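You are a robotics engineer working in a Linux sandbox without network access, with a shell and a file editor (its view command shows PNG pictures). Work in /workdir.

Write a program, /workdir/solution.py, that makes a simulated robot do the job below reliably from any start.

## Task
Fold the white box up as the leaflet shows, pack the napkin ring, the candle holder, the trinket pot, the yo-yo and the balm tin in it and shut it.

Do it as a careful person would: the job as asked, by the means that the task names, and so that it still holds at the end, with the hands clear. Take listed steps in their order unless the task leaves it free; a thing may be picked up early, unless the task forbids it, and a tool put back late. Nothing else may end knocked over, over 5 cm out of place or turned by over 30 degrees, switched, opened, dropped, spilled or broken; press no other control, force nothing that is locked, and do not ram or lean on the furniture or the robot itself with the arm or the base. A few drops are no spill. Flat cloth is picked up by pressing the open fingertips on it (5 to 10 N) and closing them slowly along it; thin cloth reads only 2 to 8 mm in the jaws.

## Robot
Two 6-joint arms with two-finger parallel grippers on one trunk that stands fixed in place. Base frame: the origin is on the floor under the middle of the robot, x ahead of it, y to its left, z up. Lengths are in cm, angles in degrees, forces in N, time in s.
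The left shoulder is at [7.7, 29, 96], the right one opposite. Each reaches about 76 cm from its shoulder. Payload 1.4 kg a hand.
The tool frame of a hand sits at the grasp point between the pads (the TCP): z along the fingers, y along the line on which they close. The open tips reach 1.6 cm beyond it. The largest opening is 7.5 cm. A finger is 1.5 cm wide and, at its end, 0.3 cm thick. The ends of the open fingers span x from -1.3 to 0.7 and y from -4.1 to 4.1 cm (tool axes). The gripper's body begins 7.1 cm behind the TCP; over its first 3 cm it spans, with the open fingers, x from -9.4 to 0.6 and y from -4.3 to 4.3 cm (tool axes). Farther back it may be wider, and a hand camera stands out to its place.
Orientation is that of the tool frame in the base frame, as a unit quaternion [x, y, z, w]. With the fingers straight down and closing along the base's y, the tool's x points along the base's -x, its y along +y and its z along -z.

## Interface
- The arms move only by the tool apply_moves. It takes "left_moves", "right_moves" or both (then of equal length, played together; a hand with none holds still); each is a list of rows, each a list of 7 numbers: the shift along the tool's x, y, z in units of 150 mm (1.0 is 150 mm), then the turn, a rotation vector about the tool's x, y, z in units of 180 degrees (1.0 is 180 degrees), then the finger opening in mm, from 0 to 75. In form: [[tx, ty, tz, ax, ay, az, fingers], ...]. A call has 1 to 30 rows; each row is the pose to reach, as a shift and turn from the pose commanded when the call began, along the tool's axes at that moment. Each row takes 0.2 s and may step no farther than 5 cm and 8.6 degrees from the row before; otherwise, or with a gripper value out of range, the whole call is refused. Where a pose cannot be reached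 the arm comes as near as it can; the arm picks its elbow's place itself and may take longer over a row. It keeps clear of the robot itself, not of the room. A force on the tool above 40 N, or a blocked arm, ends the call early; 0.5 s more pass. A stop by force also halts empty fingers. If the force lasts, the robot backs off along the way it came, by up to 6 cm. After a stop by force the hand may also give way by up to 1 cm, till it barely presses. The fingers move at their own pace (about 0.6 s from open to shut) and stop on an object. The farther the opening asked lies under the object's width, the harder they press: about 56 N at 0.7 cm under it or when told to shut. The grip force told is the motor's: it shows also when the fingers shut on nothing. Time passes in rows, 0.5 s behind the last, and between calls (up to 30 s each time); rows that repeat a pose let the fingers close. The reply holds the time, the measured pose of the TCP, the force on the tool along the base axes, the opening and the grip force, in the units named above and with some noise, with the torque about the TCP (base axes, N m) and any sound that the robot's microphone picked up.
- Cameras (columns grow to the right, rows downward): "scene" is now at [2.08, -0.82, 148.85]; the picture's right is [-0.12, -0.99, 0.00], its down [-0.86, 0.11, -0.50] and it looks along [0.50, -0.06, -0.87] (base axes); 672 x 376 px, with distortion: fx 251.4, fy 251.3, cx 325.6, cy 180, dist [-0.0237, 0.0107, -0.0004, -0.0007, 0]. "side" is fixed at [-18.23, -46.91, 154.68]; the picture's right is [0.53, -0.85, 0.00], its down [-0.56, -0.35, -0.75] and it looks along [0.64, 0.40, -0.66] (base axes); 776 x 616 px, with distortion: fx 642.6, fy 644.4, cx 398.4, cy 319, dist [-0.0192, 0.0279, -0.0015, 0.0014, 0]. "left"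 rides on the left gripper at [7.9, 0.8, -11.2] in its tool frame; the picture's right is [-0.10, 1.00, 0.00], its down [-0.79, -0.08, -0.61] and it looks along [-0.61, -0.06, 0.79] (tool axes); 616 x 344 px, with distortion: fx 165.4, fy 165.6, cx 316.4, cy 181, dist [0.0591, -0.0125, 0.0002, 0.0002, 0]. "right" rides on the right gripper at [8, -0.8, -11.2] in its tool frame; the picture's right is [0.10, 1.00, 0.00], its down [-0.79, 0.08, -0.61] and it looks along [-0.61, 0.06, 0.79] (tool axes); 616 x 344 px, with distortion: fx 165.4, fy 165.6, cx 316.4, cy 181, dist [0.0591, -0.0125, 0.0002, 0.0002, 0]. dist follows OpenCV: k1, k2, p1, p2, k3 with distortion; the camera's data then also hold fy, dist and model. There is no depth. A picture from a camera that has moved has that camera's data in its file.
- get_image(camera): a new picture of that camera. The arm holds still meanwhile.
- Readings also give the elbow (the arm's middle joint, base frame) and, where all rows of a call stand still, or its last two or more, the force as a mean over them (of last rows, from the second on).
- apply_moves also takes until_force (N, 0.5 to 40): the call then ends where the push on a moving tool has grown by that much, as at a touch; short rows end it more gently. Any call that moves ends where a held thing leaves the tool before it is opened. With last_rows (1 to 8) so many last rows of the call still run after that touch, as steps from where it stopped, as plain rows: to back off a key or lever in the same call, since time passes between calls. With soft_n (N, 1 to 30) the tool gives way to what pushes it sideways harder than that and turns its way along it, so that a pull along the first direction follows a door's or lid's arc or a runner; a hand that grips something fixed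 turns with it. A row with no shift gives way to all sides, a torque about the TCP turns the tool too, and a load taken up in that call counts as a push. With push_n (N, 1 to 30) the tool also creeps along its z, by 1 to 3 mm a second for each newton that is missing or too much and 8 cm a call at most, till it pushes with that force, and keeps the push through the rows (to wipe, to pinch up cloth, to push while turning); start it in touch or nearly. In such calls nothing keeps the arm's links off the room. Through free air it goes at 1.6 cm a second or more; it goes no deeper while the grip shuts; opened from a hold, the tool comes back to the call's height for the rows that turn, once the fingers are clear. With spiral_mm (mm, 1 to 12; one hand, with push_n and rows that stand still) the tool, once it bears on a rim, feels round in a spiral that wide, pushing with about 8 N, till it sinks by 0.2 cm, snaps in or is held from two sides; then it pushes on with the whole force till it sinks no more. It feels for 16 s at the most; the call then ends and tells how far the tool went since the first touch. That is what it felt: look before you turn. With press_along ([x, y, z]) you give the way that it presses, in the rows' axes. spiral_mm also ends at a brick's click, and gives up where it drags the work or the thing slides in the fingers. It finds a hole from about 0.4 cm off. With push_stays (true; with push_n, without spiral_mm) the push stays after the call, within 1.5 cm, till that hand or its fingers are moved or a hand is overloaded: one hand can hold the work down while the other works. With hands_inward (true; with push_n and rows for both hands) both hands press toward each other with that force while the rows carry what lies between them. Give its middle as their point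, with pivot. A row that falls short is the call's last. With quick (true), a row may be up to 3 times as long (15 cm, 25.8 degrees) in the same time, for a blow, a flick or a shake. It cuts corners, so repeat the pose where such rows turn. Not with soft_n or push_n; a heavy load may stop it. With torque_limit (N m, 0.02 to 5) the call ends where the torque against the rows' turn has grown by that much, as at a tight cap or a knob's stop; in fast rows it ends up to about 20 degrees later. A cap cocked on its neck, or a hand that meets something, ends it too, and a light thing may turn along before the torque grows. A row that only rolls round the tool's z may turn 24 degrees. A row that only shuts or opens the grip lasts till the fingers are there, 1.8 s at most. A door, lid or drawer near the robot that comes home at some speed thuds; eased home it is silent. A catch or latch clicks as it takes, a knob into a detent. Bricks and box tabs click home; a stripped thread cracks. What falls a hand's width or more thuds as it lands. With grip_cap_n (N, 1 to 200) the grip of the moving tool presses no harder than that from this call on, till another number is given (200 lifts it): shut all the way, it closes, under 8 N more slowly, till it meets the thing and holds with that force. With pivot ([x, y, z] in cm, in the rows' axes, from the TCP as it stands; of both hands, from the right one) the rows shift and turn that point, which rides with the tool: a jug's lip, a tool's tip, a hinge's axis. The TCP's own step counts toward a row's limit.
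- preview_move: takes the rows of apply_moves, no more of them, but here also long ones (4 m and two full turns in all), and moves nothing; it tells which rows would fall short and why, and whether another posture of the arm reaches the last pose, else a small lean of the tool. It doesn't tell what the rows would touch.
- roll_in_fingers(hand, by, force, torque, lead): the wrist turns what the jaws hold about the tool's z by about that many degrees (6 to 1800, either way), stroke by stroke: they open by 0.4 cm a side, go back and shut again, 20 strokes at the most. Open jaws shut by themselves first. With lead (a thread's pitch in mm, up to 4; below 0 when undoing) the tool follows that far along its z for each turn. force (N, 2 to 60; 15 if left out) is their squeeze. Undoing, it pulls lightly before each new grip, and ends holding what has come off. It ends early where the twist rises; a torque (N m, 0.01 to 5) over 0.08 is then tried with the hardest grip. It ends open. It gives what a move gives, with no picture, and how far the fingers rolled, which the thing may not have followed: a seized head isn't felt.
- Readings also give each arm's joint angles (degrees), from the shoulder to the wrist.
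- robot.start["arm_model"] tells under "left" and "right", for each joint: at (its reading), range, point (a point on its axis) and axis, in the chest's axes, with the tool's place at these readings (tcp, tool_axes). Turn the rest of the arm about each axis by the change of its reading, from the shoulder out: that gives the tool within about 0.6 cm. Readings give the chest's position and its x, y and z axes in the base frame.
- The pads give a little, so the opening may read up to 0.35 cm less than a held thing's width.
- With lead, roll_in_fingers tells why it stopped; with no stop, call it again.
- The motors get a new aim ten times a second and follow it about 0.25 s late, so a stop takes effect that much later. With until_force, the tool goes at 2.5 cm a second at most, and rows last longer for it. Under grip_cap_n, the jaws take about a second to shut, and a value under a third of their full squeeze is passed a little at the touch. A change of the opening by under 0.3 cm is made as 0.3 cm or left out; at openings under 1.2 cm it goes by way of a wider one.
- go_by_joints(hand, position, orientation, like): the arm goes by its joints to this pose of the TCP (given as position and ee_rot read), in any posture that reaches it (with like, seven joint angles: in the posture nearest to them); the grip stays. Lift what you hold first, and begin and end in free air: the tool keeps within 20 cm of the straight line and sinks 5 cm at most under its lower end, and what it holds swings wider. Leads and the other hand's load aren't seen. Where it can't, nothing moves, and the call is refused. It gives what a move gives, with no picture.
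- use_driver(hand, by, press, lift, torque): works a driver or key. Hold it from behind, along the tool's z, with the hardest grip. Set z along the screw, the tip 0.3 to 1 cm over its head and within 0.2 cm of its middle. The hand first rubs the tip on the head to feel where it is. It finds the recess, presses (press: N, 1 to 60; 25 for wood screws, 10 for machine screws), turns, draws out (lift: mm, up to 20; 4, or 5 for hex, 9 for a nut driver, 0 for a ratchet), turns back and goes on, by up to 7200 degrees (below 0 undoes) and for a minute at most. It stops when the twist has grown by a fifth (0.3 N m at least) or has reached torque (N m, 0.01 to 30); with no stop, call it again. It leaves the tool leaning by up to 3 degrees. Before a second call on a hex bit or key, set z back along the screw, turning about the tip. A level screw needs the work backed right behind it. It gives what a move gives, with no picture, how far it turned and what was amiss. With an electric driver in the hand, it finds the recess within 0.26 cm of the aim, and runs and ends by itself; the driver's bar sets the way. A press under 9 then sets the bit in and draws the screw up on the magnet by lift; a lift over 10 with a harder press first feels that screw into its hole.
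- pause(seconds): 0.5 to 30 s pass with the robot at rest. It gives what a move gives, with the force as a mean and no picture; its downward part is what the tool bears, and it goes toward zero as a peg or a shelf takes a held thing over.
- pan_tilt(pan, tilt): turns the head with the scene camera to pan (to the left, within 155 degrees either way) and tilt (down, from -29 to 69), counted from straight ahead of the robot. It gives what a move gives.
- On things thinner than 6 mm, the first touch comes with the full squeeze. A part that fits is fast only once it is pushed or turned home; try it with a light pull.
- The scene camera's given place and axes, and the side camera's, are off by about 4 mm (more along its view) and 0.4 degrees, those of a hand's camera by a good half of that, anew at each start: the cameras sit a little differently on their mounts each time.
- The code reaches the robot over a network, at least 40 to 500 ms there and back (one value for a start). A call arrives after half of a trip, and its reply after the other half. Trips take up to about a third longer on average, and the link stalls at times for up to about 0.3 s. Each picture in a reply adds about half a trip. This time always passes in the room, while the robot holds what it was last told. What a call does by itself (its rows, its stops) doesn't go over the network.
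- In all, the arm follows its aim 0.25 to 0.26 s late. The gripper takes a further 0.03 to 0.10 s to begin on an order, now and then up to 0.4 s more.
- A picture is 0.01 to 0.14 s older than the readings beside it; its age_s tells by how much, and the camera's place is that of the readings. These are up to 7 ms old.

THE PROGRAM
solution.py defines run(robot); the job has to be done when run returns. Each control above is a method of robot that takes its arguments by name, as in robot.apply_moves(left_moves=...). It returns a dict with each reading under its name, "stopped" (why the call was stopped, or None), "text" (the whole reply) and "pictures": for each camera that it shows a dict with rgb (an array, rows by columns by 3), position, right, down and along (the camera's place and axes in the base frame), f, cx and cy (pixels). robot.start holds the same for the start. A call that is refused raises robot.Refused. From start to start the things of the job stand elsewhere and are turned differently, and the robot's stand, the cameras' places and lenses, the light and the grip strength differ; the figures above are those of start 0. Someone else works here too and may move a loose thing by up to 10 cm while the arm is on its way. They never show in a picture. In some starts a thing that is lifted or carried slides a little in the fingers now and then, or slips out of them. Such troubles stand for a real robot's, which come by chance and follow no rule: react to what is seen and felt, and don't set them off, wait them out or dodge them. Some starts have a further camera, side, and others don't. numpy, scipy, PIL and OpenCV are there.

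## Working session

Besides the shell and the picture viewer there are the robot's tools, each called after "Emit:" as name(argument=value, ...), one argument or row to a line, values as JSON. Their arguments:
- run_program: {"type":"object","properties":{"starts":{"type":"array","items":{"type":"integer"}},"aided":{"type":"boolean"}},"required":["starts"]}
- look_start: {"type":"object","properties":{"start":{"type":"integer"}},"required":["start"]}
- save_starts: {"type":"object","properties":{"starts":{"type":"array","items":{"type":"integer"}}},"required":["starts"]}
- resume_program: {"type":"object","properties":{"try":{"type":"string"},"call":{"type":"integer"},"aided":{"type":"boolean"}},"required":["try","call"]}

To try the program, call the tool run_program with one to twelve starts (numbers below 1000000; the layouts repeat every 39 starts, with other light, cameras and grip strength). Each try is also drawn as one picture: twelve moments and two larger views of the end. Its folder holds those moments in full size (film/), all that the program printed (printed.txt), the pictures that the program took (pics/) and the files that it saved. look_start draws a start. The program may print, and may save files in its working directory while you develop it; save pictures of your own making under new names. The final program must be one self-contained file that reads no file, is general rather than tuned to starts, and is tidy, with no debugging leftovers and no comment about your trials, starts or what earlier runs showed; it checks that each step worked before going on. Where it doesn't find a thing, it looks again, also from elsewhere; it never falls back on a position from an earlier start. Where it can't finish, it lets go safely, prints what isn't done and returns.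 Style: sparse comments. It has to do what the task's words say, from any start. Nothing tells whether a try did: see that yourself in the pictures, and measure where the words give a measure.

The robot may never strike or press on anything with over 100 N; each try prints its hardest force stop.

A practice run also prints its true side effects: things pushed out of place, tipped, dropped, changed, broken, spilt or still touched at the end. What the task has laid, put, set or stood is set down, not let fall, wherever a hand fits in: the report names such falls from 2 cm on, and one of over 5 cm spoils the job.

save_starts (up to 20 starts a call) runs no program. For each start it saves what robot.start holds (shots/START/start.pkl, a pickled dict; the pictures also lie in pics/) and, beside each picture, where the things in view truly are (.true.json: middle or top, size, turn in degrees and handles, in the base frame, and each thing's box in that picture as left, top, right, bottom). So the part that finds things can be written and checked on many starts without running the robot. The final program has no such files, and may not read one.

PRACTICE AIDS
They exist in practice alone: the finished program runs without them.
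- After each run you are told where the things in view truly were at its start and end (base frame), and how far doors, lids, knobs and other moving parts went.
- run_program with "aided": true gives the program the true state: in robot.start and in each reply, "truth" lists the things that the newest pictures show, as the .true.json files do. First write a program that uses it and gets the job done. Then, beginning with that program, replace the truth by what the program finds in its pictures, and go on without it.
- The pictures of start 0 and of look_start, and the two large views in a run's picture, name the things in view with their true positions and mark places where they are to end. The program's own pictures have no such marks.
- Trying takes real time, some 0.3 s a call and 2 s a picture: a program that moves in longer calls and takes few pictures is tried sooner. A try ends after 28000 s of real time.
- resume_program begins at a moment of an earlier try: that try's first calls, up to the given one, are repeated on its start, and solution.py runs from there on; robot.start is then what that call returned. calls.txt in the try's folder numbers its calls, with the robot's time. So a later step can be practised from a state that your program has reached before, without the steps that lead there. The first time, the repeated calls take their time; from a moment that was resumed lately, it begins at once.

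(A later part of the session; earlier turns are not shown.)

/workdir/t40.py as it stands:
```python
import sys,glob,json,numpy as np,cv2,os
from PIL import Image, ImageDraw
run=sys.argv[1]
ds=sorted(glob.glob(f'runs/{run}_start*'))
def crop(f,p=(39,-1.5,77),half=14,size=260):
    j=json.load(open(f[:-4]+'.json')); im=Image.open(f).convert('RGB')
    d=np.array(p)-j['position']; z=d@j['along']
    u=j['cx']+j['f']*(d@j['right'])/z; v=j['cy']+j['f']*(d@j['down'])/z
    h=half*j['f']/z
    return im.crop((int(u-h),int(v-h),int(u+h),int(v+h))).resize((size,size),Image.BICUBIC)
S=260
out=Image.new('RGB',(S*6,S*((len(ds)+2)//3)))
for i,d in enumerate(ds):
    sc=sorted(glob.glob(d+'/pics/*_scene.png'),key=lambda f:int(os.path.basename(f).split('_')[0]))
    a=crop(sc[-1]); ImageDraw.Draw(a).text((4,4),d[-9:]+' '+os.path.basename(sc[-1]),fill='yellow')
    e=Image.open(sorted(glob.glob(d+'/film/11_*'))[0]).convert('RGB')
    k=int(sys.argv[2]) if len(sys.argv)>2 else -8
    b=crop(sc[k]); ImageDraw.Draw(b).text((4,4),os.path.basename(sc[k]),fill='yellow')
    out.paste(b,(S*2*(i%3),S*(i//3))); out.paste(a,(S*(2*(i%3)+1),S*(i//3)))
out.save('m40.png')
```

View /workdir/v/leaf.png

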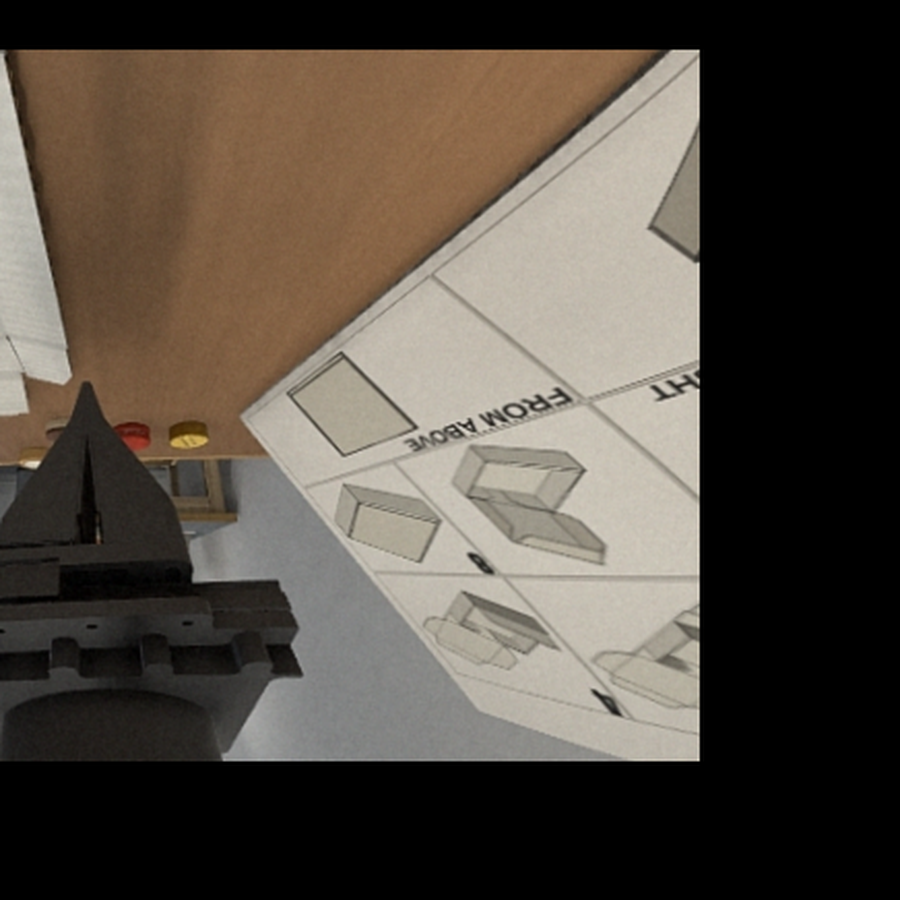

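Emit:
run_program(
  starts=[323,325,326,328,329,336,450,501,612,704,818,929],
  aided=false,
)

```text
start 323: the program ran to its end; ended at 1095 s after 667 calls; force stops 0; side effects: none; picture: runs/090_start323/film.png
truly, at the start (base frame, cm): white box middle [39.6, 16.5, 74.1], turned -30.0 degrees; napkin ring middle [45.8, -22.6, 75.0], turned 144.0 degrees; white box inside top [39.7, 16.7, 74.3], turned -30.0 degrees; candle holder middle [29.2, -15.4, 75.0], turned 82.0 degrees; trinket pot middle [35.6, -24.1, 75.1], turned -53.0 degrees; yo-yo middle [50.0, -12.5, 75.1], turned 48.0 degrees; balm tin middle [31.3, -7.0, 74.9], turned 131.0 degrees; white box left front ear middle [25.5, 12.6, 74.1], turned to -0.0 degrees (shut 90.0, open 0.0); white box wall top middle [32.8, 5.0, 74.1], turned to -0.0 degrees (shut 90.0, open 0.0); white box inner wall middle [31.4, 2.5, 74.1], turned to -0.0 degrees (shut 90.0, open 0.0); white box front wall middle [34.3, 7.5, 74.1], turned to -0.0 degrees (shut 90.0, open 0.0); white box left side middle [30.7, 21.7, 74.1], turned to -0.0 degrees (shut 90.0, open 0.0); white box right front ear middle [43.1, 2.3, 74.1], turned to -0.0 degrees (shut 90.0, open 0.0); white box right side middle [48.4, 11.4, 74.1], turned to -0.0 degrees (shut 90.0, open 0.0); white box left back ear middle [36.0, 30.7, 74.1], turned to 0.0 degrees (shut 90.0, open 0.0); white box back wall middle [44.8, 25.6, 74.1], turned to -0.0 degrees (shut 90.0, open 0.0)
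truly, at the end (base frame, cm): white box middle [39.1, -2.4, 74.1], turned -2.0 degrees; napkin ring middle [35.0, -5.0, 75.3], turned -144.0 degrees; white box inside top [39.1, -2.3, 74.3], turned -2.0 degrees; candle holder middle [42.7, -5.3, 75.3], turned 99.0 degrees; trinket pot middle [39.0, -0.6, 75.4], turned 25.0 degrees; yo-yo middle [35.6, 2.6, 75.4], turned 109.0 degrees; balm tin middle [43.0, 2.4, 75.2], turned 171.0 degrees; white box wall top middle [38.8, -10.0, 79.2], turned to 90.8 degrees (shut 90.0, open 0.0); white box left front ear middle [34.0, -9.8, 76.7], turned to 89.6 degrees (shut 90.0, open 0.0); white box front wall middle [38.8, -10.4, 76.7], turned to 89.4 degrees (shut 90.0, open 0.0); white box inner wall middle [38.8, -9.7, 76.7], turned to 88.5 degrees (shut 90.0, open 0.0); white box lid flap middle [38.8, -9.2, 77.1], turned to 87.0 degrees (shut 90.0, open 0.0)
truly, parts that move: white box left front ear turns from 90 (shut) to 0 (open) degrees: -0 at the start, -62.9 to 166.1 on the way, 89.6 at the end; white box wall top turns from 90 (shut) to 0 (open) degrees: -0 at the start, -1.2 to 92 on the way, 90.8 at the end; white box inner wall turns from 90 (shut) to 0 (open) degrees: -0 at the start, -0 to 127.1 on the way, 88.5 at the end; white box front wall turns from 90 (shut) to 0 (open) degrees: -0 at the start, -0.3 to 90.5 on the way, 89.4 at the end; white box left side turns from 90 (shut) to 0 (open) degrees: -0 at the start, -0 to 156.4 on the way, 89.4 at the end; white box right front ear turns from 90 (shut) to 0 (open) degrees: -0 at the start, -74.9 to 165.8 on the way, 89.6 at the end; white box right side turns from 90 (shut) to 0 (open) degrees: -0 at the start, -0 to 160.2 on the way, 89.3 at the end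; white box left back ear turns from 90 (shut) to 0 (open) degrees: 0 at the start, -62.8 to 165.7 on the way, 89.7 at the end
The box is folded, packed and shut.

start 325: the program ran to its end; ended at 1376 s after 730 calls; force stops 1, the hardest at 40 N; side effects: none; picture: runs/090_start325/film.png
truly, at the start (base frame, cm): white box middle [38.9, 32.3, 74.1], turned 13.0 degrees; napkin ring middle [60.7, 4.6, 75.0], turned -154.0 degrees; white box inside top [38.8, 32.5, 74.3], turned 13.0 degrees; candle holder middle [62.7, -11.9, 75.0], turned 85.0 degrees; trinket pot middle [30.2, -10.3, 75.1], turned -15.0 degrees; yo-yo middle [43.7, 2.7, 75.1], turned 1.0 degrees; balm tin middle [42.3, -18.3, 74.9], turned 19.0 degrees; white box left front ear middle [31.4, 19.7, 74.1], turned to -0.0 degrees (shut 90.0, open 0.0); white box left side middle [28.9, 29.9, 74.1], turned to -0.0 degrees (shut 90.0, open 0.0); white box front wall middle [41.3, 22.1, 74.1], turned to -0.0 degrees (shut 90.0, open 0.0); white box wall top middle [42.0, 19.3, 74.1], turned to -0.0 degrees (shut 90.0, open 0.0); white box inner wall middle [42.6, 16.5, 74.1], turned to -0.0 degrees (shut 90.0, open 0.0); white box left back ear middle [26.5, 40.1, 74.1], turned to 0.0 degrees (shut 90.0, open 0.0); white box back wall middle [36.5, 42.5, 74.1], turned to -0.0 degrees (shut 90.0, open 0.0); white box right front ear middle [51.2, 24.5, 74.1], turned to -0.0 degrees (shut 90.0, open 0.0); white box right side middle [48.8, 34.7, 74.1], turned to -0.0 degrees (shut 90.0, open 0.0)
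truly, at the end (base frame, cm): white box middle [39.2, -1.0, 74.1], turned -1.0 degrees; napkin ring middle [35.2, -4.0, 75.3], turned -105.0 degrees; white box inside top [39.2, -0.8, 74.3], turned -1.0 degrees; candle holder middle [43.4, -3.9, 75.3], turned 156.0 degrees; trinket pot middle [38.5, 0.1, 75.4], turned 25.0 degrees; yo-yo middle [35.6, 4.0, 75.4], turned 44.0 degrees; balm tin middle [43.1, 3.7, 75.2], turned 85.0 degrees; white box wall top middle [39.1, -8.6, 79.2], turned to 91.8 degrees (shut 90.0, open 0.0); white box left front ear middle [34.4, -8.5, 76.7], turned to 89.6 degrees (shut 90.0, open 0.0); white box front wall middle [39.1, -8.9, 76.7], turned to 89.5 degrees (shut 90.0, open 0.0)
truly, parts that move: white box left front ear turns from 90 (shut) to 0 (open) degrees: -0 at the start, -72.2 to 163.8 on the way, 89.6 at the end; white box left side turns from 90 (shut) to 0 (open) degrees: -0 at the start, -0 to 159.5 on the way, 89.4 at the end; white box front wall turns from 90 (shut) to 0 (open) degrees: -0 at the start, -0.3 to 90.5 on the way, 89.5 at the end; white box wall top turns from 90 (shut) to 0 (open) degrees: -0 at the start, -1 to 91.9 on the way, 91.8 at the end; white box inner wall turns from 90 (shut) to 0 (open) degrees: -0 at the start, -0 to 127 on the way, 88.6 at the end; white box left back ear turns from 90 (shut) to 0 (open) degrees: 0 at the start, -72.2 to 163.3 on the way, 89.5 at the end; white box back wall turns from 90 (shut) to 0 (open) degrees: -0 at the start, -0.2 to 90.5 on the way, 87.5 at the end; white box right front ear turns from 90 (shut) to 0 (open) degrees: -0 at the start, -71.9 to 166.7 on the way, 89.6 at the end
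The box is folded, packed and shut.

start 326: the program ran to its end; ended at 1067 s after 678 calls; force stops 0; side effects: none; picture: runs/090_start326/film.png
truly, at the start (base frame, cm): white box middle [50.3, 19.4, 74.1], turned 8.0 degrees; napkin ring middle [61.0, -18.7, 75.0], turned 159.0 degrees; white box inside top [50.3, 19.6, 74.3], turned 8.0 degrees; candle holder middle [41.1, -8.7, 75.0], turned 68.0 degrees; trinket pot middle [55.6, -6.6, 75.1], turned 16.0 degrees; yo-yo middle [35.9, 1.2, 75.1], turned -36.0 degrees; balm tin middle [62.0, 4.1, 74.9], turned 61.0 degrees; white box left side middle [40.2, 18.1, 74.1], turned to -0.0 degrees (shut 90.0, open 0.0); white box left back ear middle [38.8, 28.4, 74.1], turned to 0.0 degrees (shut 90.0, open 0.0); white box left front ear middle [41.5, 7.7, 74.1], turned to -0.0 degrees (shut 90.0, open 0.0); white box back wall middle [48.9, 29.8, 74.1], turned to -0.0 degrees (shut 90.0, open 0.0); white box front wall middle [51.6, 9.0, 74.1], turned to -0.0 degrees (shut 90.0, open 0.0); white box wall top middle [52.0, 6.1, 74.1], turned to -0.0 degrees (shut 90.0, open 0.0); white box left lid wing middle [38.5, 38.8, 74.1], turned to 0.0 degrees (shut 90.0, open 0.0); white box inner wall middle [52.4, 3.3, 74.1], turned to -0.0 degrees (shut 90.0, open 0.0); white box lid middle [47.6, 39.6, 74.1], turned to 0.0 degrees (shut 90.0, open 0.0)
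truly, at the end (base frame, cm): white box middle [39.3, -1.4, 74.1], turned -2.0 degrees; napkin ring middle [35.2, -4.1, 75.3], turned -130.0 degrees; white box inside top [39.3, -1.3, 74.3], turned -2.0 degrees; candle holder middle [43.0, -4.7, 75.3], turned 112.0 degrees; trinket pot middle [39.2, 0.1, 75.4], turned 79.0 degrees; yo-yo middle [36.0, 3.6, 75.4], turned 3.0 degrees; balm tin middle [43.3, 3.3, 75.2], turned 118.0 degrees; white box wall top middle [39.0, -9.0, 79.2], turned to 91.6 degrees (shut 90.0, open 0.0); white box left front ear middle [34.3, -8.8, 76.7], turned to 89.6 degrees (shut 90.0, open 0.0); white box front wall middle [39.0, -9.4, 76.7], turned to 89.5 degrees (shut 90.0, open 0.0)
truly, parts that move: white box left side turns from 90 (shut) to 0 (open) degrees: -0 at the start, -0 to 159 on the way, 89.4 at the end; white box left back ear turns from 90 (shut) to 0 (open) degrees: 0 at the start, -71.8 to 164.7 on the way, 89.5 at the end; white box left front ear turns from 90 (shut) to 0 (open) degrees: -0 at the start, -71.8 to 163.1 on the way, 89.6 at the end; white box back wall turns from 90 (shut) to 0 (open) degrees: -0 at the start, -0.2 to 90.5 on the way, 87.6 at the end; white box front wall turns from 90 (shut) to 0 (open) degrees: -0 at the start, -0.4 to 90.5 on the way, 89.5 at the end; white box wall top turns from 90 (shut) to 0 (open) degrees: -0 at the start, -0.7 to 91.7 on the way, 91.6 at the end; white box left lid wing turns from 90 (shut) to 0 (open) degrees: 0 at the start, 0 to 172 on the way, 92.5 at the end; white box inner wall turns from 90 (shut) to 0 (open) degrees: -0 at the start, -0 to 126.5 on the way, 88.8 at the end
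The box is folded, packed and shut.

start 328: the program ran to its end; ended at 1294 s after 712 calls; force stops 0; side effects: none; picture: runs/090_start328/film.png
truly, at the start (base frame, cm): white box middle [38.7, 12.3, 74.1], turned 34.0 degrees; napkin ring middle [41.2, -27.9, 75.0], turned 173.0 degrees; white box inside top [38.6, 12.4, 74.3], turned 34.0 degrees; candle holder middle [48.4, -14.5, 75.0], turned -20.0 degrees; trinket pot middle [28.3, -7.6, 75.1], turned -2.0 degrees; yo-yo middle [59.2, -11.1, 75.1], turned 44.0 degrees; balm tin middle [35.5, -13.6, 74.9], turned -153.0 degrees; white box left side middle [30.2, 6.6, 74.1], turned to -0.0 degrees (shut 90.0, open 0.0); white box left back ear middle [24.5, 15.3, 74.1], turned to 0.0 degrees (shut 90.0, open 0.0); white box left front ear middle [36.0, -2.1, 74.1], turned to -0.0 degrees (shut 90.0, open 0.0); white box back wall middle [32.9, 21.0, 74.1], turned to -0.0 degrees (shut 90.0, open 0.0); white box front wall middle [44.5, 3.6, 74.1], turned to -0.0 degrees (shut 90.0, open 0.0); white box left lid wing middle [19.6, 24.5, 74.1], turned to 0.0 degrees (shut 90.0, open 0.0); white box wall top middle [46.1, 1.2, 74.1], turned to -0.0 degrees (shut 90.0, open 0.0); white box inner wall middle [47.7, -1.2, 74.1], turned to -0.0 degrees (shut 90.0, open 0.0); white box lid middle [27.4, 29.3, 74.1], turned to 0.0 degrees (shut 90.0, open 0.0)
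truly, at the end (base frame, cm): white box middle [38.9, -2.0, 74.1], turned -2.0 degrees; napkin ring middle [34.7, -5.1, 75.3], turned -108.0 degrees; white box inside top [38.9, -1.9, 74.3], turned -2.0 degrees; candle holder middle [42.4, -5.5, 75.3], turned 44.0 degrees; trinket pot middle [39.7, -0.7, 75.4], turned 26.0 degrees; yo-yo middle [35.4, 1.8, 75.4], turned 105.0 degrees; balm tin middle [43.3, 2.3, 75.2], turned -97.0 degrees; new sleeve middle [34.0, 80.0, 77.0], turned -90.0 degrees; white box wall top middle [38.6, -9.6, 79.2], turned to 91.8 degrees (shut 90.0, open 0.0); white box left front ear middle [33.9, -9.4, 76.7], turned to 89.6 degrees (shut 90.0, open 0.0); white box front wall middle [38.6, -10.0, 76.7], turned to 89.4 degrees (shut 90.0, open 0.0); white box inner wall middle [38.6, -9.3, 76.7], turned to 87.4 degrees (shut 90.0, open 0.0); white box lid flap middle [38.7, -8.8, 77.1], turned to 87.0 degrees (shut 90.0, open 0.0)
truly, parts that move: white box left side turns from 90 (shut) to 0 (open) degrees: -0 at the start, -0 to 157.6 on the way, 89.5 at the end; white box left back ear turns from 90 (shut) to 0 (open) degrees: 0 at the start, -66.9 to 165.4 on the way, 89.5 at the end; white box left front ear turns from 90 (shut) to 0 (open) degrees: -0 at the start, -66.9 to 164.1 on the way, 89.6 at the end; white box back wall turns from 90 (shut) to 0 (open) degrees: -0 at the start, -0.2 to 90.5 on the way, 88.1 at the end; white box front wall turns from 90 (shut) to 0 (open) degrees: -0 at the start, -0.4 to 90.5 on the way, 89.4 at the end; white box left lid wing turns from 90 (shut) to 0 (open) degrees: 0 at the start, 0 to 172 on the way, 93.3 at the end; white box wall top turns from 90 (shut) to 0 (open) degrees: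 -0 at the start, -0.8 to 93 on the way, 91.8 at the end; white box inner wall turns from 90 (shut) to 0 (open) degrees: -0 at the start, -0 to 133.3 on the way, 87.4 at the end
The box is folded, packed and shut.

start 329: the program ran to its end; ended at 1217 s after 770 calls; force stops 0; side effects: none; picture: runs/090_start329/film.png
truly, at the start (base frame, cm): white box middle [50.7, 19.2, 74.1], turned -11.0 degrees; napkin ring middle [49.5, -8.1, 75.0], turned 144.0 degrees; white box inside top [50.7, 19.3, 74.3], turned -11.0 degrees; candle holder middle [62.2, -20.7, 75.0], turned -106.0 degrees; trinket pot middle [37.5, -11.6, 75.1], turned -17.0 degrees; yo-yo middle [46.6, -16.7, 75.1], turned 144.0 degrees; balm tin middle [63.4, -1.6, 74.9], turned -77.0 degrees; white box left front ear middle [38.7, 10.8, 74.1], turned to -0.0 degrees (shut 90.0, open 0.0); white box left side middle [40.6, 21.1, 74.1], turned to -0.0 degrees (shut 90.0, open 0.0); white box inner wall middle [47.6, 3.2, 74.1], turned to -0.0 degrees (shut 90.0, open 0.0); white box front wall middle [48.7, 8.9, 74.1], turned to -0.0 degrees (shut 90.0, open 0.0); white box wall top middle [48.2, 6.0, 74.1], turned to -0.0 degrees (shut 90.0, open 0.0); white box left back ear middle [42.6, 31.3, 74.1], turned to 0.0 degrees (shut 90.0, open 0.0); white box back wall middle [52.7, 29.5, 74.1], turned to -0.0 degrees (shut 90.0, open 0.0); white box right front ear middle [58.7, 6.9, 74.1], turned to -0.0 degrees (shut 90.0, open 0.0); white box right side middle [60.7, 17.2, 74.1], turned to -0.0 degrees (shut 90.0, open 0.0)
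truly, at the end (base frame, cm): white box middle [38.9, -2.2, 74.1], turned 3.0 degrees; napkin ring middle [34.7, -5.4, 75.3], turned -152.0 degrees; white box inside top [38.8, -2.0, 74.3], turned 3.0 degrees; candle holder middle [42.7, -5.5, 75.3], turned -29.0 degrees; trinket pot middle [38.5, -1.4, 75.4], turned 45.0 degrees; yo-yo middle [35.5, 2.4, 75.4], turned -145.0 degrees; balm tin middle [42.8, 2.5, 75.2], turned -31.0 degrees; white box left front ear middle [34.5, -10.0, 76.7], turned to 89.6 degrees (shut 90.0, open 0.0); white box wall top middle [39.2, -9.8, 79.3], turned to 90.3 degrees (shut 90.0, open 0.0); white box front wall middle [39.2, -10.1, 76.7], turned to 89.5 degrees (shut 90.0, open 0.0); white box inner wall middle [39.2, -9.4, 76.7], turned to 89.5 degrees (shut 90.0, open 0.0); white box lid flap middle [39.2, -9.0, 77.1], turned to 86.7 degrees (shut 90.0, open 0.0)
truly, parts that move: white box left front ear turns from 90 (shut) to 0 (open) degrees: -0 at the start, -59.3 to 166.3 on the way, 89.6 at the end; white box left side turns from 90 (shut) to 0 (open) degrees: -0 at the start, -0 to 155.1 on the way, 89.3 at the end; white box inner wall turns from 90 (shut) to 0 (open) degrees: -0 at the start, -0 to 127.2 on the way, 89.5 at the end; white box front wall turns from 90 (shut) to 0 (open) degrees: -0 at the start, -0.4 to 90.5 on the way, 89.5 at the end; white box wall top turns from 90 (shut) to 0 (open) degrees: -0 at the start, -0.6 to 91 on the way, 90.3 at the end; white box left back ear turns from 90 (shut) to 0 (open) degrees: 0 at the start, -59.2 to 164.1 on the way, 89.6 at the end; white box back wall turns from 90 (shut) to 0 (open) degrees: -0 at the start, -1.8 to 90.5 on the way, 89.5 at the end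; white box right front ear turns from 90 (shut) to 0 (open) degrees: -0 at the start, -74.2 to 165.9 on the way, 89.6 at the end
The box is folded, packed and shut.

start 336: the program ran to its end; ended at 1337 s after 692 calls; force stops 0; side effects: none; picture: runs/090_start336/film.png
truly, at the start (base frame, cm): white box middle [48.0, 15.1, 74.1], turned 3.0 degrees; napkin ring middle [31.7, 1.1, 75.0], turned 100.0 degrees; white box inside top [48.0, 15.3, 74.3], turned 3.0 degrees; candle holder middle [35.8, -12.4, 75.0], turned -22.0 degrees; trinket pot middle [70.0, 12.7, 75.1], turned 82.0 degrees; yo-yo middle [69.1, -5.1, 75.1], turned -44.0 degrees; balm tin middle [47.0, -9.4, 74.9], turned -179.0 degrees; white box left front ear middle [38.4, 4.0, 74.1], turned to -0.0 degrees (shut 90.0, open 0.0); white box left lid wing middle [37.6, 35.3, 74.1], turned to 0.0 degrees (shut 90.0, open 0.0); white box inner wall middle [49.0, -1.1, 74.1], turned to -0.0 degrees (shut 90.0, open 0.0); white box wall top middle [48.8, 1.8, 74.1], turned to -0.0 degrees (shut 90.0, open 0.0); white box lid flap middle [46.2, 45.0, 74.1], turned to 0.0 degrees (shut 90.0, open 0.0); white box front wall middle [48.6, 4.6, 74.1], turned to -0.0 degrees (shut 90.0, open 0.0); white box lid middle [46.8, 35.5, 74.1], turned to 0.0 degrees (shut 90.0, open 0.0); white box left back ear middle [37.2, 24.9, 74.1], turned to 0.0 degrees (shut 90.0, open 0.0); white box left side middle [37.8, 14.5, 74.1], turned to -0.0 degrees (shut 90.0, open 0.0)
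truly, at the end (base frame, cm): white box middle [38.9, -2.0, 74.1], turned 0.0 degrees; napkin ring middle [34.9, -5.5, 75.3], turned 72.0 degrees; white box inside top [38.9, -1.8, 74.3], turned 0.0 degrees; candle holder middle [42.9, -5.3, 75.3], turned 27.0 degrees; trinket pot middle [38.2, -1.2, 75.4], turned 83.0 degrees; yo-yo middle [35.5, 2.7, 75.4], turned 23.0 degrees; balm tin middle [42.5, 2.4, 75.2], turned -117.0 degrees; white box wall top middle [38.9, -9.6, 79.2], turned to 90.9 degrees (shut 90.0, open 0.0); white box left front ear middle [34.2, -9.6, 76.7], turned to 89.6 degrees (shut 90.0, open 0.0); white box front wall middle [38.9, -10.0, 76.7], turned to 89.5 degrees (shut 90.0, open 0.0); white box inner wall middle [38.9, -9.2, 76.7], turned to 88.6 degrees (shut 90.0, open 0.0); white box lid flap middle [38.9, -8.8, 77.2], turned to 87.3 degrees (shut 90.0, open 0.0)
truly, parts that move: white box left front ear turns from 90 (shut) to 0 (open) degrees: -0 at the start, -58 to 164.6 on the way, 89.6 at the end; white box left lid wing turns from 90 (shut) to 0 (open) degrees: 0 at the start, 0 to 171.3 on the way, 91.4 at the end; white box inner wall turns from 90 (shut) to 0 (open) degrees: -0 at the start, -0 to 126.6 on the way, 88.6 at the end; white box wall top turns from 90 (shut) to 0 (open) degrees: -0 at the start, -0.8 to 91.9 on the way, 90.9 at the end; white box lid flap turns from 90 (shut) to 0 (open) degrees: 0 at the start, 0 to 123.5 on the way, 87.3 at the end; white box front wall turns from 90 (shut) to 0 (open) degrees: -0 at the start, -0.3 to 90.5 on the way, 89.5 at the end; white box lid turns from 90 (shut) to 0 (open) degrees: 0 at the start, -0.3 to 93.1 on the way, 92.1 at the end; white box left back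 ear turns from 90 (shut) to 0 (open) degrees: 0 at the start, -57.9 to 165 on the way, 89.5 at the end
The box is folded, packed and shut.

start 450: the program ran to its end; ended at 1257 s after 723 calls; force stops 0; side effects: none; picture: runs/090_start450/film.png
truly, at the start (base frame, cm): white box middle [36.3, 14.7, 74.1], turned 39.0 degrees; napkin ring middle [22.3, -16.3, 75.0], turned 156.0 degrees; white box inside top [36.2, 14.8, 74.3], turned 39.0 degrees; candle holder middle [21.5, -6.8, 75.0], turned -133.0 degrees; trinket pot middle [19.8, 3.0, 75.1], turned 133.0 degrees; yo-yo middle [50.1, -10.5, 75.1], turned -111.0 degrees; balm tin middle [34.2, -8.6, 74.9], turned -2.0 degrees; white box left side middle [28.4, 8.2, 74.1], turned to -0.0 degrees (shut 90.0, open 0.0); white box left front ear middle [35.0, 0.1, 74.1], turned to -0.0 degrees (shut 90.0, open 0.0); white box left back ear middle [21.8, 16.3, 74.1], turned to 0.0 degrees (shut 90.0, open 0.0); white box front wall middle [42.9, 6.6, 74.1], turned to -0.0 degrees (shut 90.0, open 0.0); white box back wall middle [29.6, 22.8, 74.1], turned to -0.0 degrees (shut 90.0, open 0.0); white box wall top middle [44.7, 4.3, 74.1], turned to -0.0 degrees (shut 90.0, open 0.0); white box right side middle [44.2, 21.1, 74.1], turned to -0.0 degrees (shut 90.0, open 0.0); white box inner wall middle [46.5, 2.1, 74.1], turned to -0.0 degrees (shut 90.0, open 0.0); white box right front ear middle [50.8, 13.0, 74.1], turned to -0.0 degrees (shut 90.0, open 0.0)
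truly, at the end (base frame, cm): white box middle [38.9, -2.1, 74.1], turned -3.0 degrees; napkin ring middle [34.9, -5.0, 75.3], turned 124.0 degrees; white box inside top [38.9, -1.9, 74.3], turned -3.0 degrees; candle holder middle [42.6, -5.6, 75.3], turned -77.0 degrees; trinket pot middle [38.9, -1.0, 75.4], turned -155.0 degrees; yo-yo middle [35.8, 2.9, 75.4], turned -57.0 degrees; balm tin middle [42.9, 2.7, 75.2], turned 46.0 degrees; white box wall top middle [38.6, -9.7, 79.2], turned to 91.6 degrees (shut 90.0, open 0.0); white box left front ear middle [33.8, -9.5, 76.7], turned to 89.6 degrees (shut 90.0, open 0.0); white box front wall middle [38.5, -10.0, 76.7], turned to 89.5 degrees (shut 90.0, open 0.0); white box inner wall middle [38.6, -9.4, 76.7], turned to 88.6 degrees (shut 90.0, open 0.0); white box lid flap middle [38.6, -8.9, 77.1], turned to 85.8 degrees (shut 90.0, open 0.0)
truly, parts that move: white box left side turns from 90 (shut) to 0 (open) degrees: -0 at the start, -0 to 155.8 on the way, 89.4 at the end; white box left front ear turns from 90 (shut) to 0 (open) degrees: -0 at the start, -59.5 to 165.6 on the way, 89.6 at the end; white box left back ear turns from 90 (shut) to 0 (open) degrees: 0 at the start, -59.4 to 165.5 on the way, 89.5 at the end; white box front wall turns from 90 (shut) to 0 (open) degrees: -0 at the start, -0.4 to 90.6 on the way, 89.5 at the end; white box back wall turns from 90 (shut) to 0 (open) degrees: -0 at the start, -0.2 to 90.5 on the way, 87.6 at the end; white box wall top turns from 90 (shut) to 0 (open) degrees: -0 at the start, -1 to 92.1 on the way, 91.6 at the end; white box right side turns from 90 (shut) to 0 (open) degrees: -0 at the start, -0 to 159 on the way, 89.4 at the end; white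 box inner wall turns from 90 (shut) to 0 (open) degrees: -0 at the start, -0 to 123.7 on the way, 88.6 at the end
The box is folded, packed and shut.

start 501: the program ran to its end; ended at 1182 s after 776 calls; force stops 1, the hardest at 40 N; side effects: none; picture: runs/090_start501/film.png
truly, at the start (base frame, cm): white box middle [47.7, 28.9, 74.1], turned 16.0 degrees; napkin ring middle [37.1, -8.3, 75.0], turned -68.0 degrees; white box inside top [47.7, 29.0, 74.3], turned 16.0 degrees; candle holder middle [34.0, -19.9, 75.0], turned -108.0 degrees; trinket pot middle [33.1, 16.2, 75.1], turned -138.0 degrees; yo-yo middle [51.4, -13.6, 75.1], turned 143.0 degrees; balm tin middle [45.2, -2.7, 74.9], turned 86.0 degrees; white box left front ear middle [40.8, 16.0, 74.1], turned to -0.0 degrees (shut 90.0, open 0.0); white box left side middle [37.9, 26.1, 74.1], turned to -0.0 degrees (shut 90.0, open 0.0); white box front wall middle [50.6, 18.8, 74.1], turned to -0.0 degrees (shut 90.0, open 0.0); white box wall top middle [51.4, 16.0, 74.1], turned to -0.0 degrees (shut 90.0, open 0.0); white box left back ear middle [35.1, 36.1, 74.1], turned to 0.0 degrees (shut 90.0, open 0.0); white box inner wall middle [52.2, 13.3, 74.1], turned to -0.0 degrees (shut 90.0, open 0.0); white box back wall middle [44.9, 38.9, 74.1], turned to -0.0 degrees (shut 90.0, open 0.0); white box right front ear middle [60.4, 21.6, 74.1], turned to -0.0 degrees (shut 90.0, open 0.0); white box left lid wing middle [33.2, 46.3, 74.1], turned to 0.0 degrees (shut 90.0, open 0.0)
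truly, at the end (base frame, cm): white box middle [38.6, -1.9, 74.1], turned -3.0 degrees; napkin ring middle [34.6, -5.2, 75.3], turned -26.0 degrees; white box inside top [38.6, -1.8, 74.3], turned -3.0 degrees; candle holder middle [42.4, -5.7, 75.3], turned -48.0 degrees; trinket pot middle [38.6, -0.8, 75.4], turned -110.0 degrees; yo-yo middle [35.5, 2.8, 75.4], turned -153.0 degrees; balm tin middle [42.8, 2.6, 75.2], turned 137.0 degrees; white box wall top middle [38.3, -9.5, 79.2], turned to 91.0 degrees (shut 90.0, open 0.0); white box left front ear middle [33.5, -9.3, 76.7], turned to 89.6 degrees (shut 90.0, open 0.0); white box front wall middle [38.2, -9.9, 76.7], turned to 89.4 degrees (shut 90.0, open 0.0); white box inner wall middle [38.3, -9.1, 76.7], turned to 88.2 degrees (shut 90.0, open 0.0); white box lid flap middle [38.3, -8.7, 77.1], turned to 87.0 degrees (shut 90.0, open 0.0)
truly, parts that move: white box left front ear turns from 90 (shut) to 0 (open) degrees: -0 at the start, -71.9 to 164.5 on the way, 89.6 at the end; white box left side turns from 90 (shut) to 0 (open) degrees: -0 at the start, -0 to 159 on the way, 89.5 at the end; white box front wall turns from 90 (shut) to 0 (open) degrees: -0 at the start, -0.7 to 90.5 on the way, 89.4 at the end; white box wall top turns from 90 (shut) to 0 (open) degrees: -0 at the start, -1.3 to 92.3 on the way, 91 at the end; white box left back ear turns from 90 (shut) to 0 (open) degrees: 0 at the start, -71.8 to 164.8 on the way, 89.5 at the end; white box inner wall turns from 90 (shut) to 0 (open) degrees: -0 at the start, -0 to 132.6 on the way, 88.2 at the end; white box back wall turns from 90 (shut) to 0 (open) degrees: -0 at the start, -0.2 to 90.5 on the way, 87.6 at the end;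 white box right front ear turns from 90 (shut) to 0 (open) degrees: -0 at the start, -66.4 to 165.5 on the way, 89.6 at the end
The box is folded, packed and shut.

start 612: the program ran to its end; ended at 1242 s after 656 calls; force stops 0; side effects: none; picture: runs/090_start612/film.png
truly, at the start (base frame, cm): white box middle [48.1, 20.1, 74.1], turned -29.0 degrees; napkin ring middle [52.6, -6.2, 75.0], turned 153.0 degrees; white box inside top [48.2, 20.2, 74.3], turned -29.0 degrees; candle holder middle [31.9, -9.3, 75.0], turned 60.0 degrees; trinket pot middle [32.9, 3.2, 75.1], turned -127.0 degrees; yo-yo middle [38.7, -18.9, 75.1], turned 118.0 degrees; balm tin middle [52.6, -15.8, 74.9], turned -53.0 degrees; white box left front ear middle [34.1, 15.8, 74.1], turned to -0.0 degrees (shut 90.0, open 0.0); white box wall top middle [41.7, 8.4, 74.1], turned to -0.0 degrees (shut 90.0, open 0.0); white box inner wall middle [40.3, 5.9, 74.1], turned to -0.0 degrees (shut 90.0, open 0.0); white box front wall middle [43.1, 10.9, 74.1], turned to -0.0 degrees (shut 90.0, open 0.0); white box left side middle [39.2, 25.0, 74.1], turned to -0.0 degrees (shut 90.0, open 0.0); white box right front ear middle [52.0, 5.9, 74.1], turned to -0.0 degrees (shut 90.0, open 0.0); white box left back ear middle [44.3, 34.1, 74.1], turned to 0.0 degrees (shut 90.0, open 0.0); white box right side middle [57.1, 15.1, 74.1], turned to -0.0 degrees (shut 90.0, open 0.0); white box back wall middle [53.2, 29.2, 74.1], turned to -0.0 degrees (shut 90.0, open 0.0)
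truly, at the end (base frame, cm): white box middle [39.4, -2.1, 74.1], turned -2.0 degrees; napkin ring middle [35.4, -5.0, 75.3], turned -144.0 degrees; white box inside top [39.4, -1.9, 74.3], turned -2.0 degrees; candle holder middle [43.3, -5.4, 75.3], turned 99.0 degrees; trinket pot middle [39.2, -0.9, 75.4], turned -67.0 degrees; yo-yo middle [36.2, 2.8, 75.4], turned 178.0 degrees; balm tin middle [43.2, 2.8, 75.2], turned 16.0 degrees; white box wall top middle [39.2, -9.7, 79.2], turned to 91.2 degrees (shut 90.0, open 0.0); white box left front ear middle [34.4, -9.5, 76.7], turned to 89.6 degrees (shut 90.0, open 0.0); white box front wall middle [39.1, -10.0, 76.7], turned to 89.5 degrees (shut 90.0, open 0.0); white box inner wall middle [39.2, -9.3, 76.7], turned to 89.2 degrees (shut 90.0, open 0.0)
truly, parts that move: white box left front ear turns from 90 (shut) to 0 (open) degrees: -0 at the start, -64.1 to 165.8 on the way, 89.6 at the end; white box wall top turns from 90 (shut) to 0 (open) degrees: -0 at the start, -1.2 to 91.2 on the way, 91.2 at the end; white box inner wall turns from 90 (shut) to 0 (open) degrees: -0 at the start, -0 to 132.1 on the way, 89.2 at the end; white box front wall turns from 90 (shut) to 0 (open) degrees: -0 at the start, -0.3 to 90.5 on the way, 89.5 at the end; white box left side turns from 90 (shut) to 0 (open) degrees: -0 at the start, -0 to 156.9 on the way, 89.3 at the end; white box right front ear turns from 90 (shut) to 0 (open) degrees: -0 at the start, -70 to 167 on the way, 89.6 at the end; white box left back ear turns from 90 (shut) to 0 (open) degrees: 0 at the start, -64 to 165.1 on the way, 89.5 at the end; white box right side turns from 90 (shut) to 0 (open) degrees: -0 at the start, -0 to 158.6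 on the way, 89.2 at the end
The box is folded, packed and shut.

start 704: the program ran to its end; ended at 1176 s after 689 calls; force stops 0; side effects: none; picture: runs/090_start704/film.png
truly, at the start (base frame, cm): white box middle [36.1, 27.3, 74.1], turned 12.0 degrees; napkin ring middle [36.6, 0.2, 75.0], turned 28.0 degrees; white box inside top [36.1, 27.5, 74.3], turned 12.0 degrees; candle holder middle [57.5, -11.9, 75.0], turned 135.0 degrees; trinket pot middle [48.8, -3.0, 75.1], turned 40.0 degrees; yo-yo middle [60.6, -3.2, 75.1], turned -176.0 degrees; balm tin middle [35.6, -16.8, 74.9], turned -131.0 degrees; white box left front ear middle [28.4, 14.9, 74.1], turned to -0.0 degrees (shut 90.0, open 0.0); white box left side middle [26.2, 25.2, 74.1], turned to -0.0 degrees (shut 90.0, open 0.0); white box front wall middle [38.3, 17.1, 74.1], turned to -0.0 degrees (shut 90.0, open 0.0); white box wall top middle [38.9, 14.2, 74.1], turned to -0.0 degrees (shut 90.0, open 0.0); white box inner wall middle [39.5, 11.5, 74.1], turned to -0.0 degrees (shut 90.0, open 0.0); white box left back ear middle [24.0, 35.4, 74.1], turned to 0.0 degrees (shut 90.0, open 0.0); white box right front ear middle [48.3, 19.2, 74.1], turned to -0.0 degrees (shut 90.0, open 0.0); white box back wall middle [34.0, 37.6, 74.1], turned to -0.0 degrees (shut 90.0, open 0.0); white box right side middle [46.1, 29.4, 74.1], turned to -0.0 degrees (shut 90.0, open 0.0)
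truly, at the end (base frame, cm): white box middle [39.1, -1.7, 74.1], turned -1.0 degrees; napkin ring middle [35.1, -4.9, 75.3], turned 81.0 degrees; white box inside top [39.1, -1.5, 74.3], turned -1.0 degrees; candle holder middle [43.2, -4.4, 75.3], turned -166.0 degrees; trinket pot middle [38.7, -0.4, 75.4], turned 97.0 degrees; yo-yo middle [35.3, 3.0, 75.4], turned -127.0 degrees; balm tin middle [42.7, 3.3, 75.2], turned -73.0 degrees; white box wall top middle [39.0, -9.3, 79.2], turned to 91.9 degrees (shut 90.0, open 0.0); white box left front ear middle [34.2, -9.2, 76.7], turned to 89.6 degrees (shut 90.0, open 0.0); white box front wall middle [39.0, -9.7, 76.7], turned to 89.5 degrees (shut 90.0, open 0.0); white box inner wall middle [39.0, -8.9, 76.7], turned to 87.5 degrees (shut 90.0, open 0.0); white box lid flap middle [39.0, -8.5, 77.1], turned to 86.8 degrees (shut 90.0, open 0.0)
truly, parts that move: white box left front ear turns from 90 (shut) to 0 (open) degrees: -0 at the start, -62.1 to 165.7 on the way, 89.6 at the end; white box left side turns from 90 (shut) to 0 (open) degrees: -0 at the start, -0 to 155.9 on the way, 89.6 at the end; white box front wall turns from 90 (shut) to 0 (open) degrees: -0 at the start, -0.3 to 90.5 on the way, 89.5 at the end; white box wall top turns from 90 (shut) to 0 (open) degrees: -0 at the start, -0.7 to 93 on the way, 91.9 at the end; white box inner wall turns from 90 (shut) to 0 (open) degrees: -0 at the start, -0 to 127.4 on the way, 87.5 at the end; white box left back ear turns from 90 (shut) to 0 (open) degrees: 0 at the start, -62.1 to 164.2 on the way, 89.6 at the end; white box right front ear turns from 90 (shut) to 0 (open) degrees: -0 at the start, -71.7 to 166.2 on the way, 89.6 at the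 end; white box back wall turns from 90 (shut) to 0 (open) degrees: -0 at the start, -0.8 to 90.5 on the way, 87.6 at the end
The box is folded, packed and shut.

start 818: the program ran to its end; ended at 1088 s after 688 calls; force stops 1, the hardest at 40 N; side effects: none; picture: runs/090_start818/film.png
truly, at the start (base frame, cm): white box middle [35.4, 17.9, 74.1], turned -13.0 degrees; napkin ring middle [64.8, -15.3, 75.0], turned 121.0 degrees; white box inside top [35.5, 18.0, 74.3], turned -13.0 degrees; candle holder middle [37.0, -22.6, 75.0], turned 107.0 degrees; trinket pot middle [41.1, -13.1, 75.1], turned 47.0 degrees; yo-yo middle [54.4, -7.4, 75.1], turned -173.0 degrees; balm tin middle [49.5, -22.1, 74.9], turned 66.0 degrees; white box left front ear middle [23.1, 10.0, 74.1], turned to -0.0 degrees (shut 90.0, open 0.0); white box front wall middle [33.0, 7.7, 74.1], turned to -0.0 degrees (shut 90.0, open 0.0); white box wall top middle [32.4, 4.8, 74.1], turned to -0.0 degrees (shut 90.0, open 0.0); white box inner wall middle [31.7, 2.1, 74.1], turned to -0.0 degrees (shut 90.0, open 0.0); white box left side middle [25.5, 20.2, 74.1], turned to -0.0 degrees (shut 90.0, open 0.0); white box right front ear middle [42.9, 5.3, 74.1], turned to -0.0 degrees (shut 90.0, open 0.0); white box right side middle [45.4, 15.5, 74.1], turned to -0.0 degrees (shut 90.0, open 0.0); white box left back ear middle [27.9, 30.3, 74.1], turned to 0.0 degrees (shut 90.0, open 0.0); white box back wall middle [37.9, 28.0, 74.1], turned to -0.0 degrees (shut 90.0, open 0.0)
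truly, at the end (base frame, cm): white box middle [38.5, -1.6, 74.1], turned 2.0 degrees; napkin ring middle [34.8, -4.6, 75.3], turned -169.0 degrees; white box inside top [38.5, -1.4, 74.3], turned 2.0 degrees; candle holder middle [42.3, -4.4, 75.3], turned 178.0 degrees; trinket pot middle [39.3, -0.3, 75.4], turned 117.0 degrees; yo-yo middle [35.0, 2.7, 75.4], turned -111.0 degrees; balm tin middle [42.3, 3.4, 75.2], turned 143.0 degrees; white box wall top middle [38.8, -9.2, 79.2], turned to 92.0 degrees (shut 90.0, open 0.0); white box left front ear middle [34.1, -9.3, 76.7], turned to 89.6 degrees (shut 90.0, open 0.0); white box front wall middle [38.8, -9.5, 76.7], turned to 89.5 degrees (shut 90.0, open 0.0); white box inner wall middle [38.8, -8.8, 76.7], turned to 88.1 degrees (shut 90.0, open 0.0); white box lid flap middle [38.8, -8.4, 77.0], turned to 85.9 degrees (shut 90.0, open 0.0)
truly, parts that move: white box left front ear turns from 90 (shut) to 0 (open) degrees: -0 at the start, -71.8 to 163.5 on the way, 89.6 at the end; white box front wall turns from 90 (shut) to 0 (open) degrees: -0 at the start, -0.3 to 90.5 on the way, 89.5 at the end; white box wall top turns from 90 (shut) to 0 (open) degrees: -0 at the start, -0.7 to 92.4 on the way, 92 at the end; white box inner wall turns from 90 (shut) to 0 (open) degrees: -0 at the start, -0 to 126.3 on the way, 88.1 at the end; white box left side turns from 90 (shut) to 0 (open) degrees: -0 at the start, -0 to 159 on the way, 89.5 at the end; white box right front ear turns from 90 (shut) to 0 (open) degrees: -0 at the start, -72.9 to 166.2 on the way, 89.6 at the end; white box right side turns from 90 (shut) to 0 (open) degrees: -0 at the start, -0 to 159.6 on the way, 89.5 at the end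; white box left back ear turns from 90 (shut) to 0 (open) degrees: 0 at the start, -71.8 to 163.7 on the way, 89.5 at the end
The box is folded, packed and shut.

start 929: the program ran to its end; ended at 1167 s after 690 calls; force stops 0; side effects: none; picture: runs/090_start929/film.png
truly, at the start (base frame, cm): white box middle [36.1, 30.1, 74.1], turned 7.0 degrees; napkin ring middle [25.4, 0.5, 75.0], turned -27.0 degrees; white box inside top [36.1, 30.2, 74.3], turned 7.0 degrees; candle holder middle [33.5, -13.9, 75.0], turned 135.0 degrees; trinket pot middle [46.0, 0.8, 75.1], turned -174.0 degrees; yo-yo middle [59.0, -5.0, 75.1], turned 38.0 degrees; balm tin middle [34.3, -3.0, 74.9], turned -41.0 degrees; white box left front ear middle [27.2, 18.5, 74.1], turned to -0.0 degrees (shut 90.0, open 0.0); white box front wall middle [37.3, 19.7, 74.1], turned to -0.0 degrees (shut 90.0, open 0.0); white box wall top middle [37.7, 16.8, 74.1], turned to -0.0 degrees (shut 90.0, open 0.0); white box left side middle [26.0, 28.9, 74.1], turned to -0.0 degrees (shut 90.0, open 0.0); white box inner wall middle [38.0, 14.0, 74.1], turned to -0.0 degrees (shut 90.0, open 0.0); white box right front ear middle [47.5, 20.8, 74.1], turned to -0.0 degrees (shut 90.0, open 0.0); white box left back ear middle [24.8, 39.3, 74.1], turned to 0.0 degrees (shut 90.0, open 0.0); white box right side middle [46.3, 31.2, 74.1], turned to -0.0 degrees (shut 90.0, open 0.0); white box back wall middle [34.9, 40.5, 74.1], turned to -0.0 degrees (shut 90.0, open 0.0)
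truly, at the end (base frame, cm): white box middle [38.9, -1.5, 74.1], turned 0.0 degrees; napkin ring middle [35.1, -4.7, 75.3], turned -15.0 degrees; white box inside top [38.9, -1.3, 74.3], turned 0.0 degrees; candle holder middle [42.9, -4.8, 75.3], turned -174.0 degrees; trinket pot middle [38.6, -0.7, 75.4], turned -124.0 degrees; yo-yo middle [35.5, 3.1, 75.4], turned 102.0 degrees; balm tin middle [42.8, 2.9, 75.2], turned 5.0 degrees; leaflet middle [64.9, 40.5, 87.3], turned -78.0 degrees; white box wall top middle [39.0, -9.1, 79.2], turned to 90.8 degrees (shut 90.0, open 0.0); white box left front ear middle [34.2, -9.1, 76.7], turned to 89.6 degrees (shut 90.0, open 0.0); white box front wall middle [39.0, -9.4, 76.7], turned to 89.5 degrees (shut 90.0, open 0.0); white box inner wall middle [39.0, -8.8, 76.7], turned to 89.1 degrees (shut 90.0, open 0.0)
truly, parts that move: white box left front ear turns from 90 (shut) to 0 (open) degrees: -0 at the start, -64.9 to 164.3 on the way, 89.6 at the end; white box front wall turns from 90 (shut) to 0 (open) degrees: -0 at the start, -0.3 to 90.5 on the way, 89.5 at the end; white box wall top turns from 90 (shut) to 0 (open) degrees: -0 at the start, -0.9 to 91.3 on the way, 90.8 at the end; white box left side turns from 90 (shut) to 0 (open) degrees: -0 at the start, -0 to 157.3 on the way, 89.3 at the end; white box inner wall turns from 90 (shut) to 0 (open) degrees: -0 at the start, -0 to 126.6 on the way, 89.1 at the end; white box right front ear turns from 90 (shut) to 0 (open) degrees: -0 at the start, -58.4 to 167.5 on the way, 89.6 at the end; white box left back ear turns from 90 (shut) to 0 (open) degrees: 0 at the start, -64.9 to 164.4 on the way, 89.6 at the end; white box right side turns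 from 90 (shut) to 0 (open) degrees: -0 at the start, -0 to 155.3 on the way, 89.3 at the end
The box is folded, packed and shut.
```

```bash
cd /workdir; python3 t40.py 090 -4; cmp solution.py final_089.py && cmp solution.py runs/090_start929/solution.py && echo "solution.py is the tested file"; grep -n -E "DEV|truth|pickle|open\(|#D|RESUME" solution.py; grep -c "print(" solution.py; cat runs/089_*/printed.txt runs/090_*/printed.txt | sort | uniq -c
```

```text
solution.py is the tested file
2
     24 The box is folded, packed and shut.
```

View /workdir/m40.png

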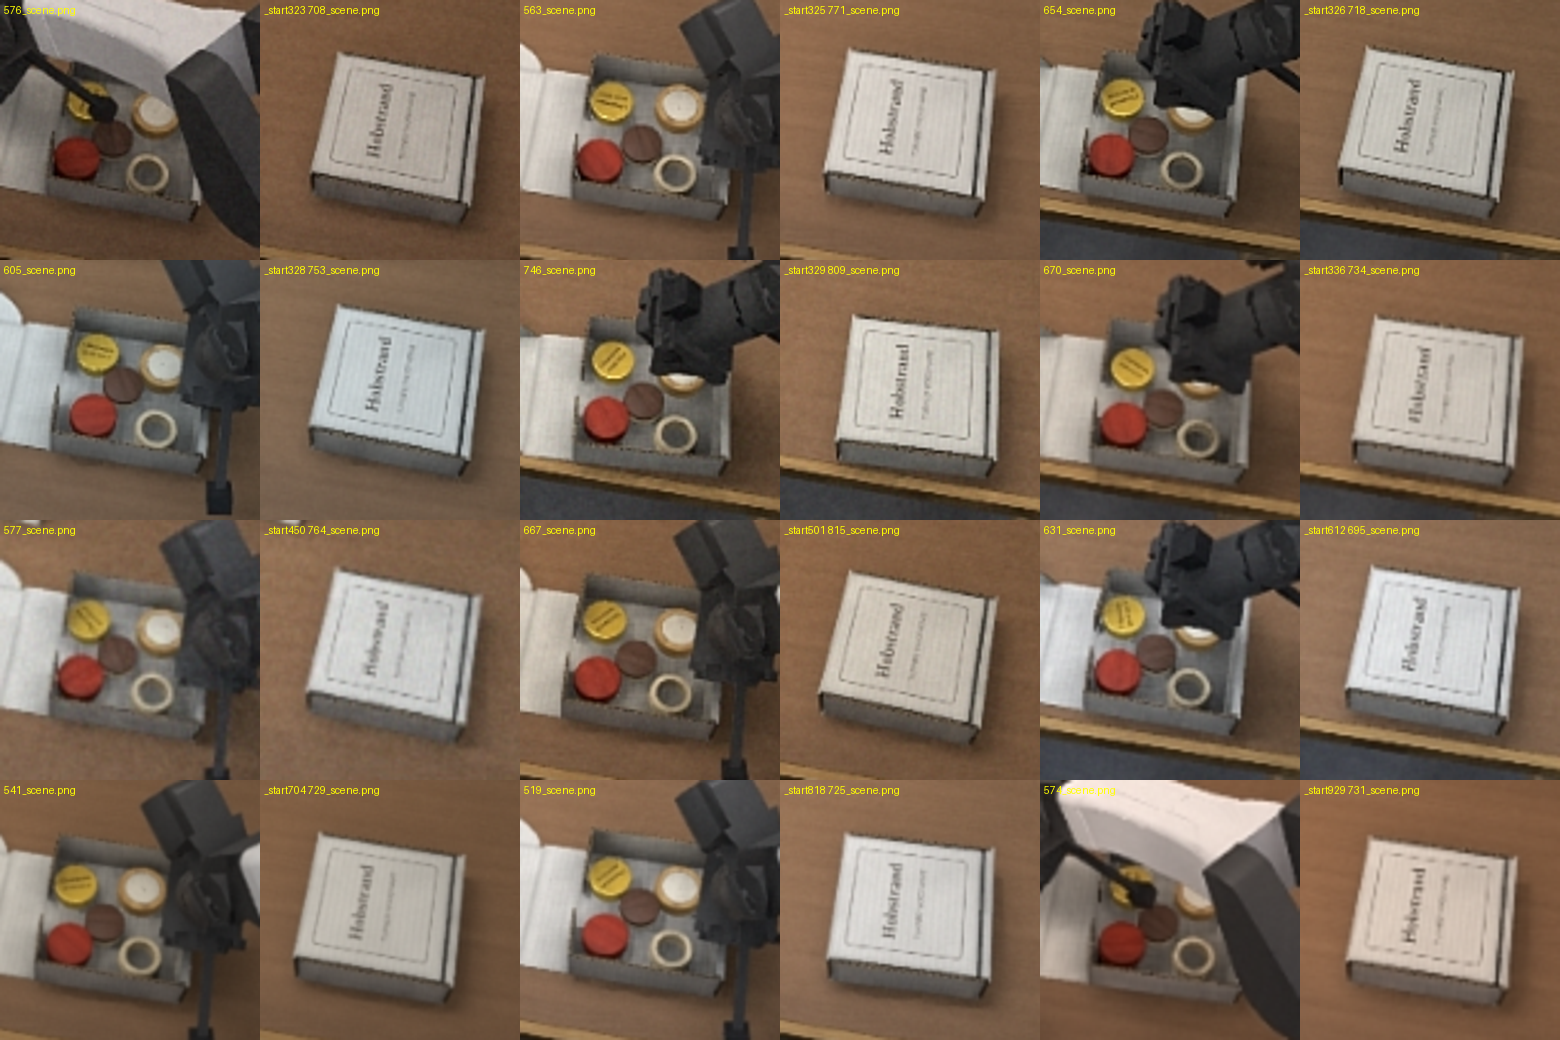

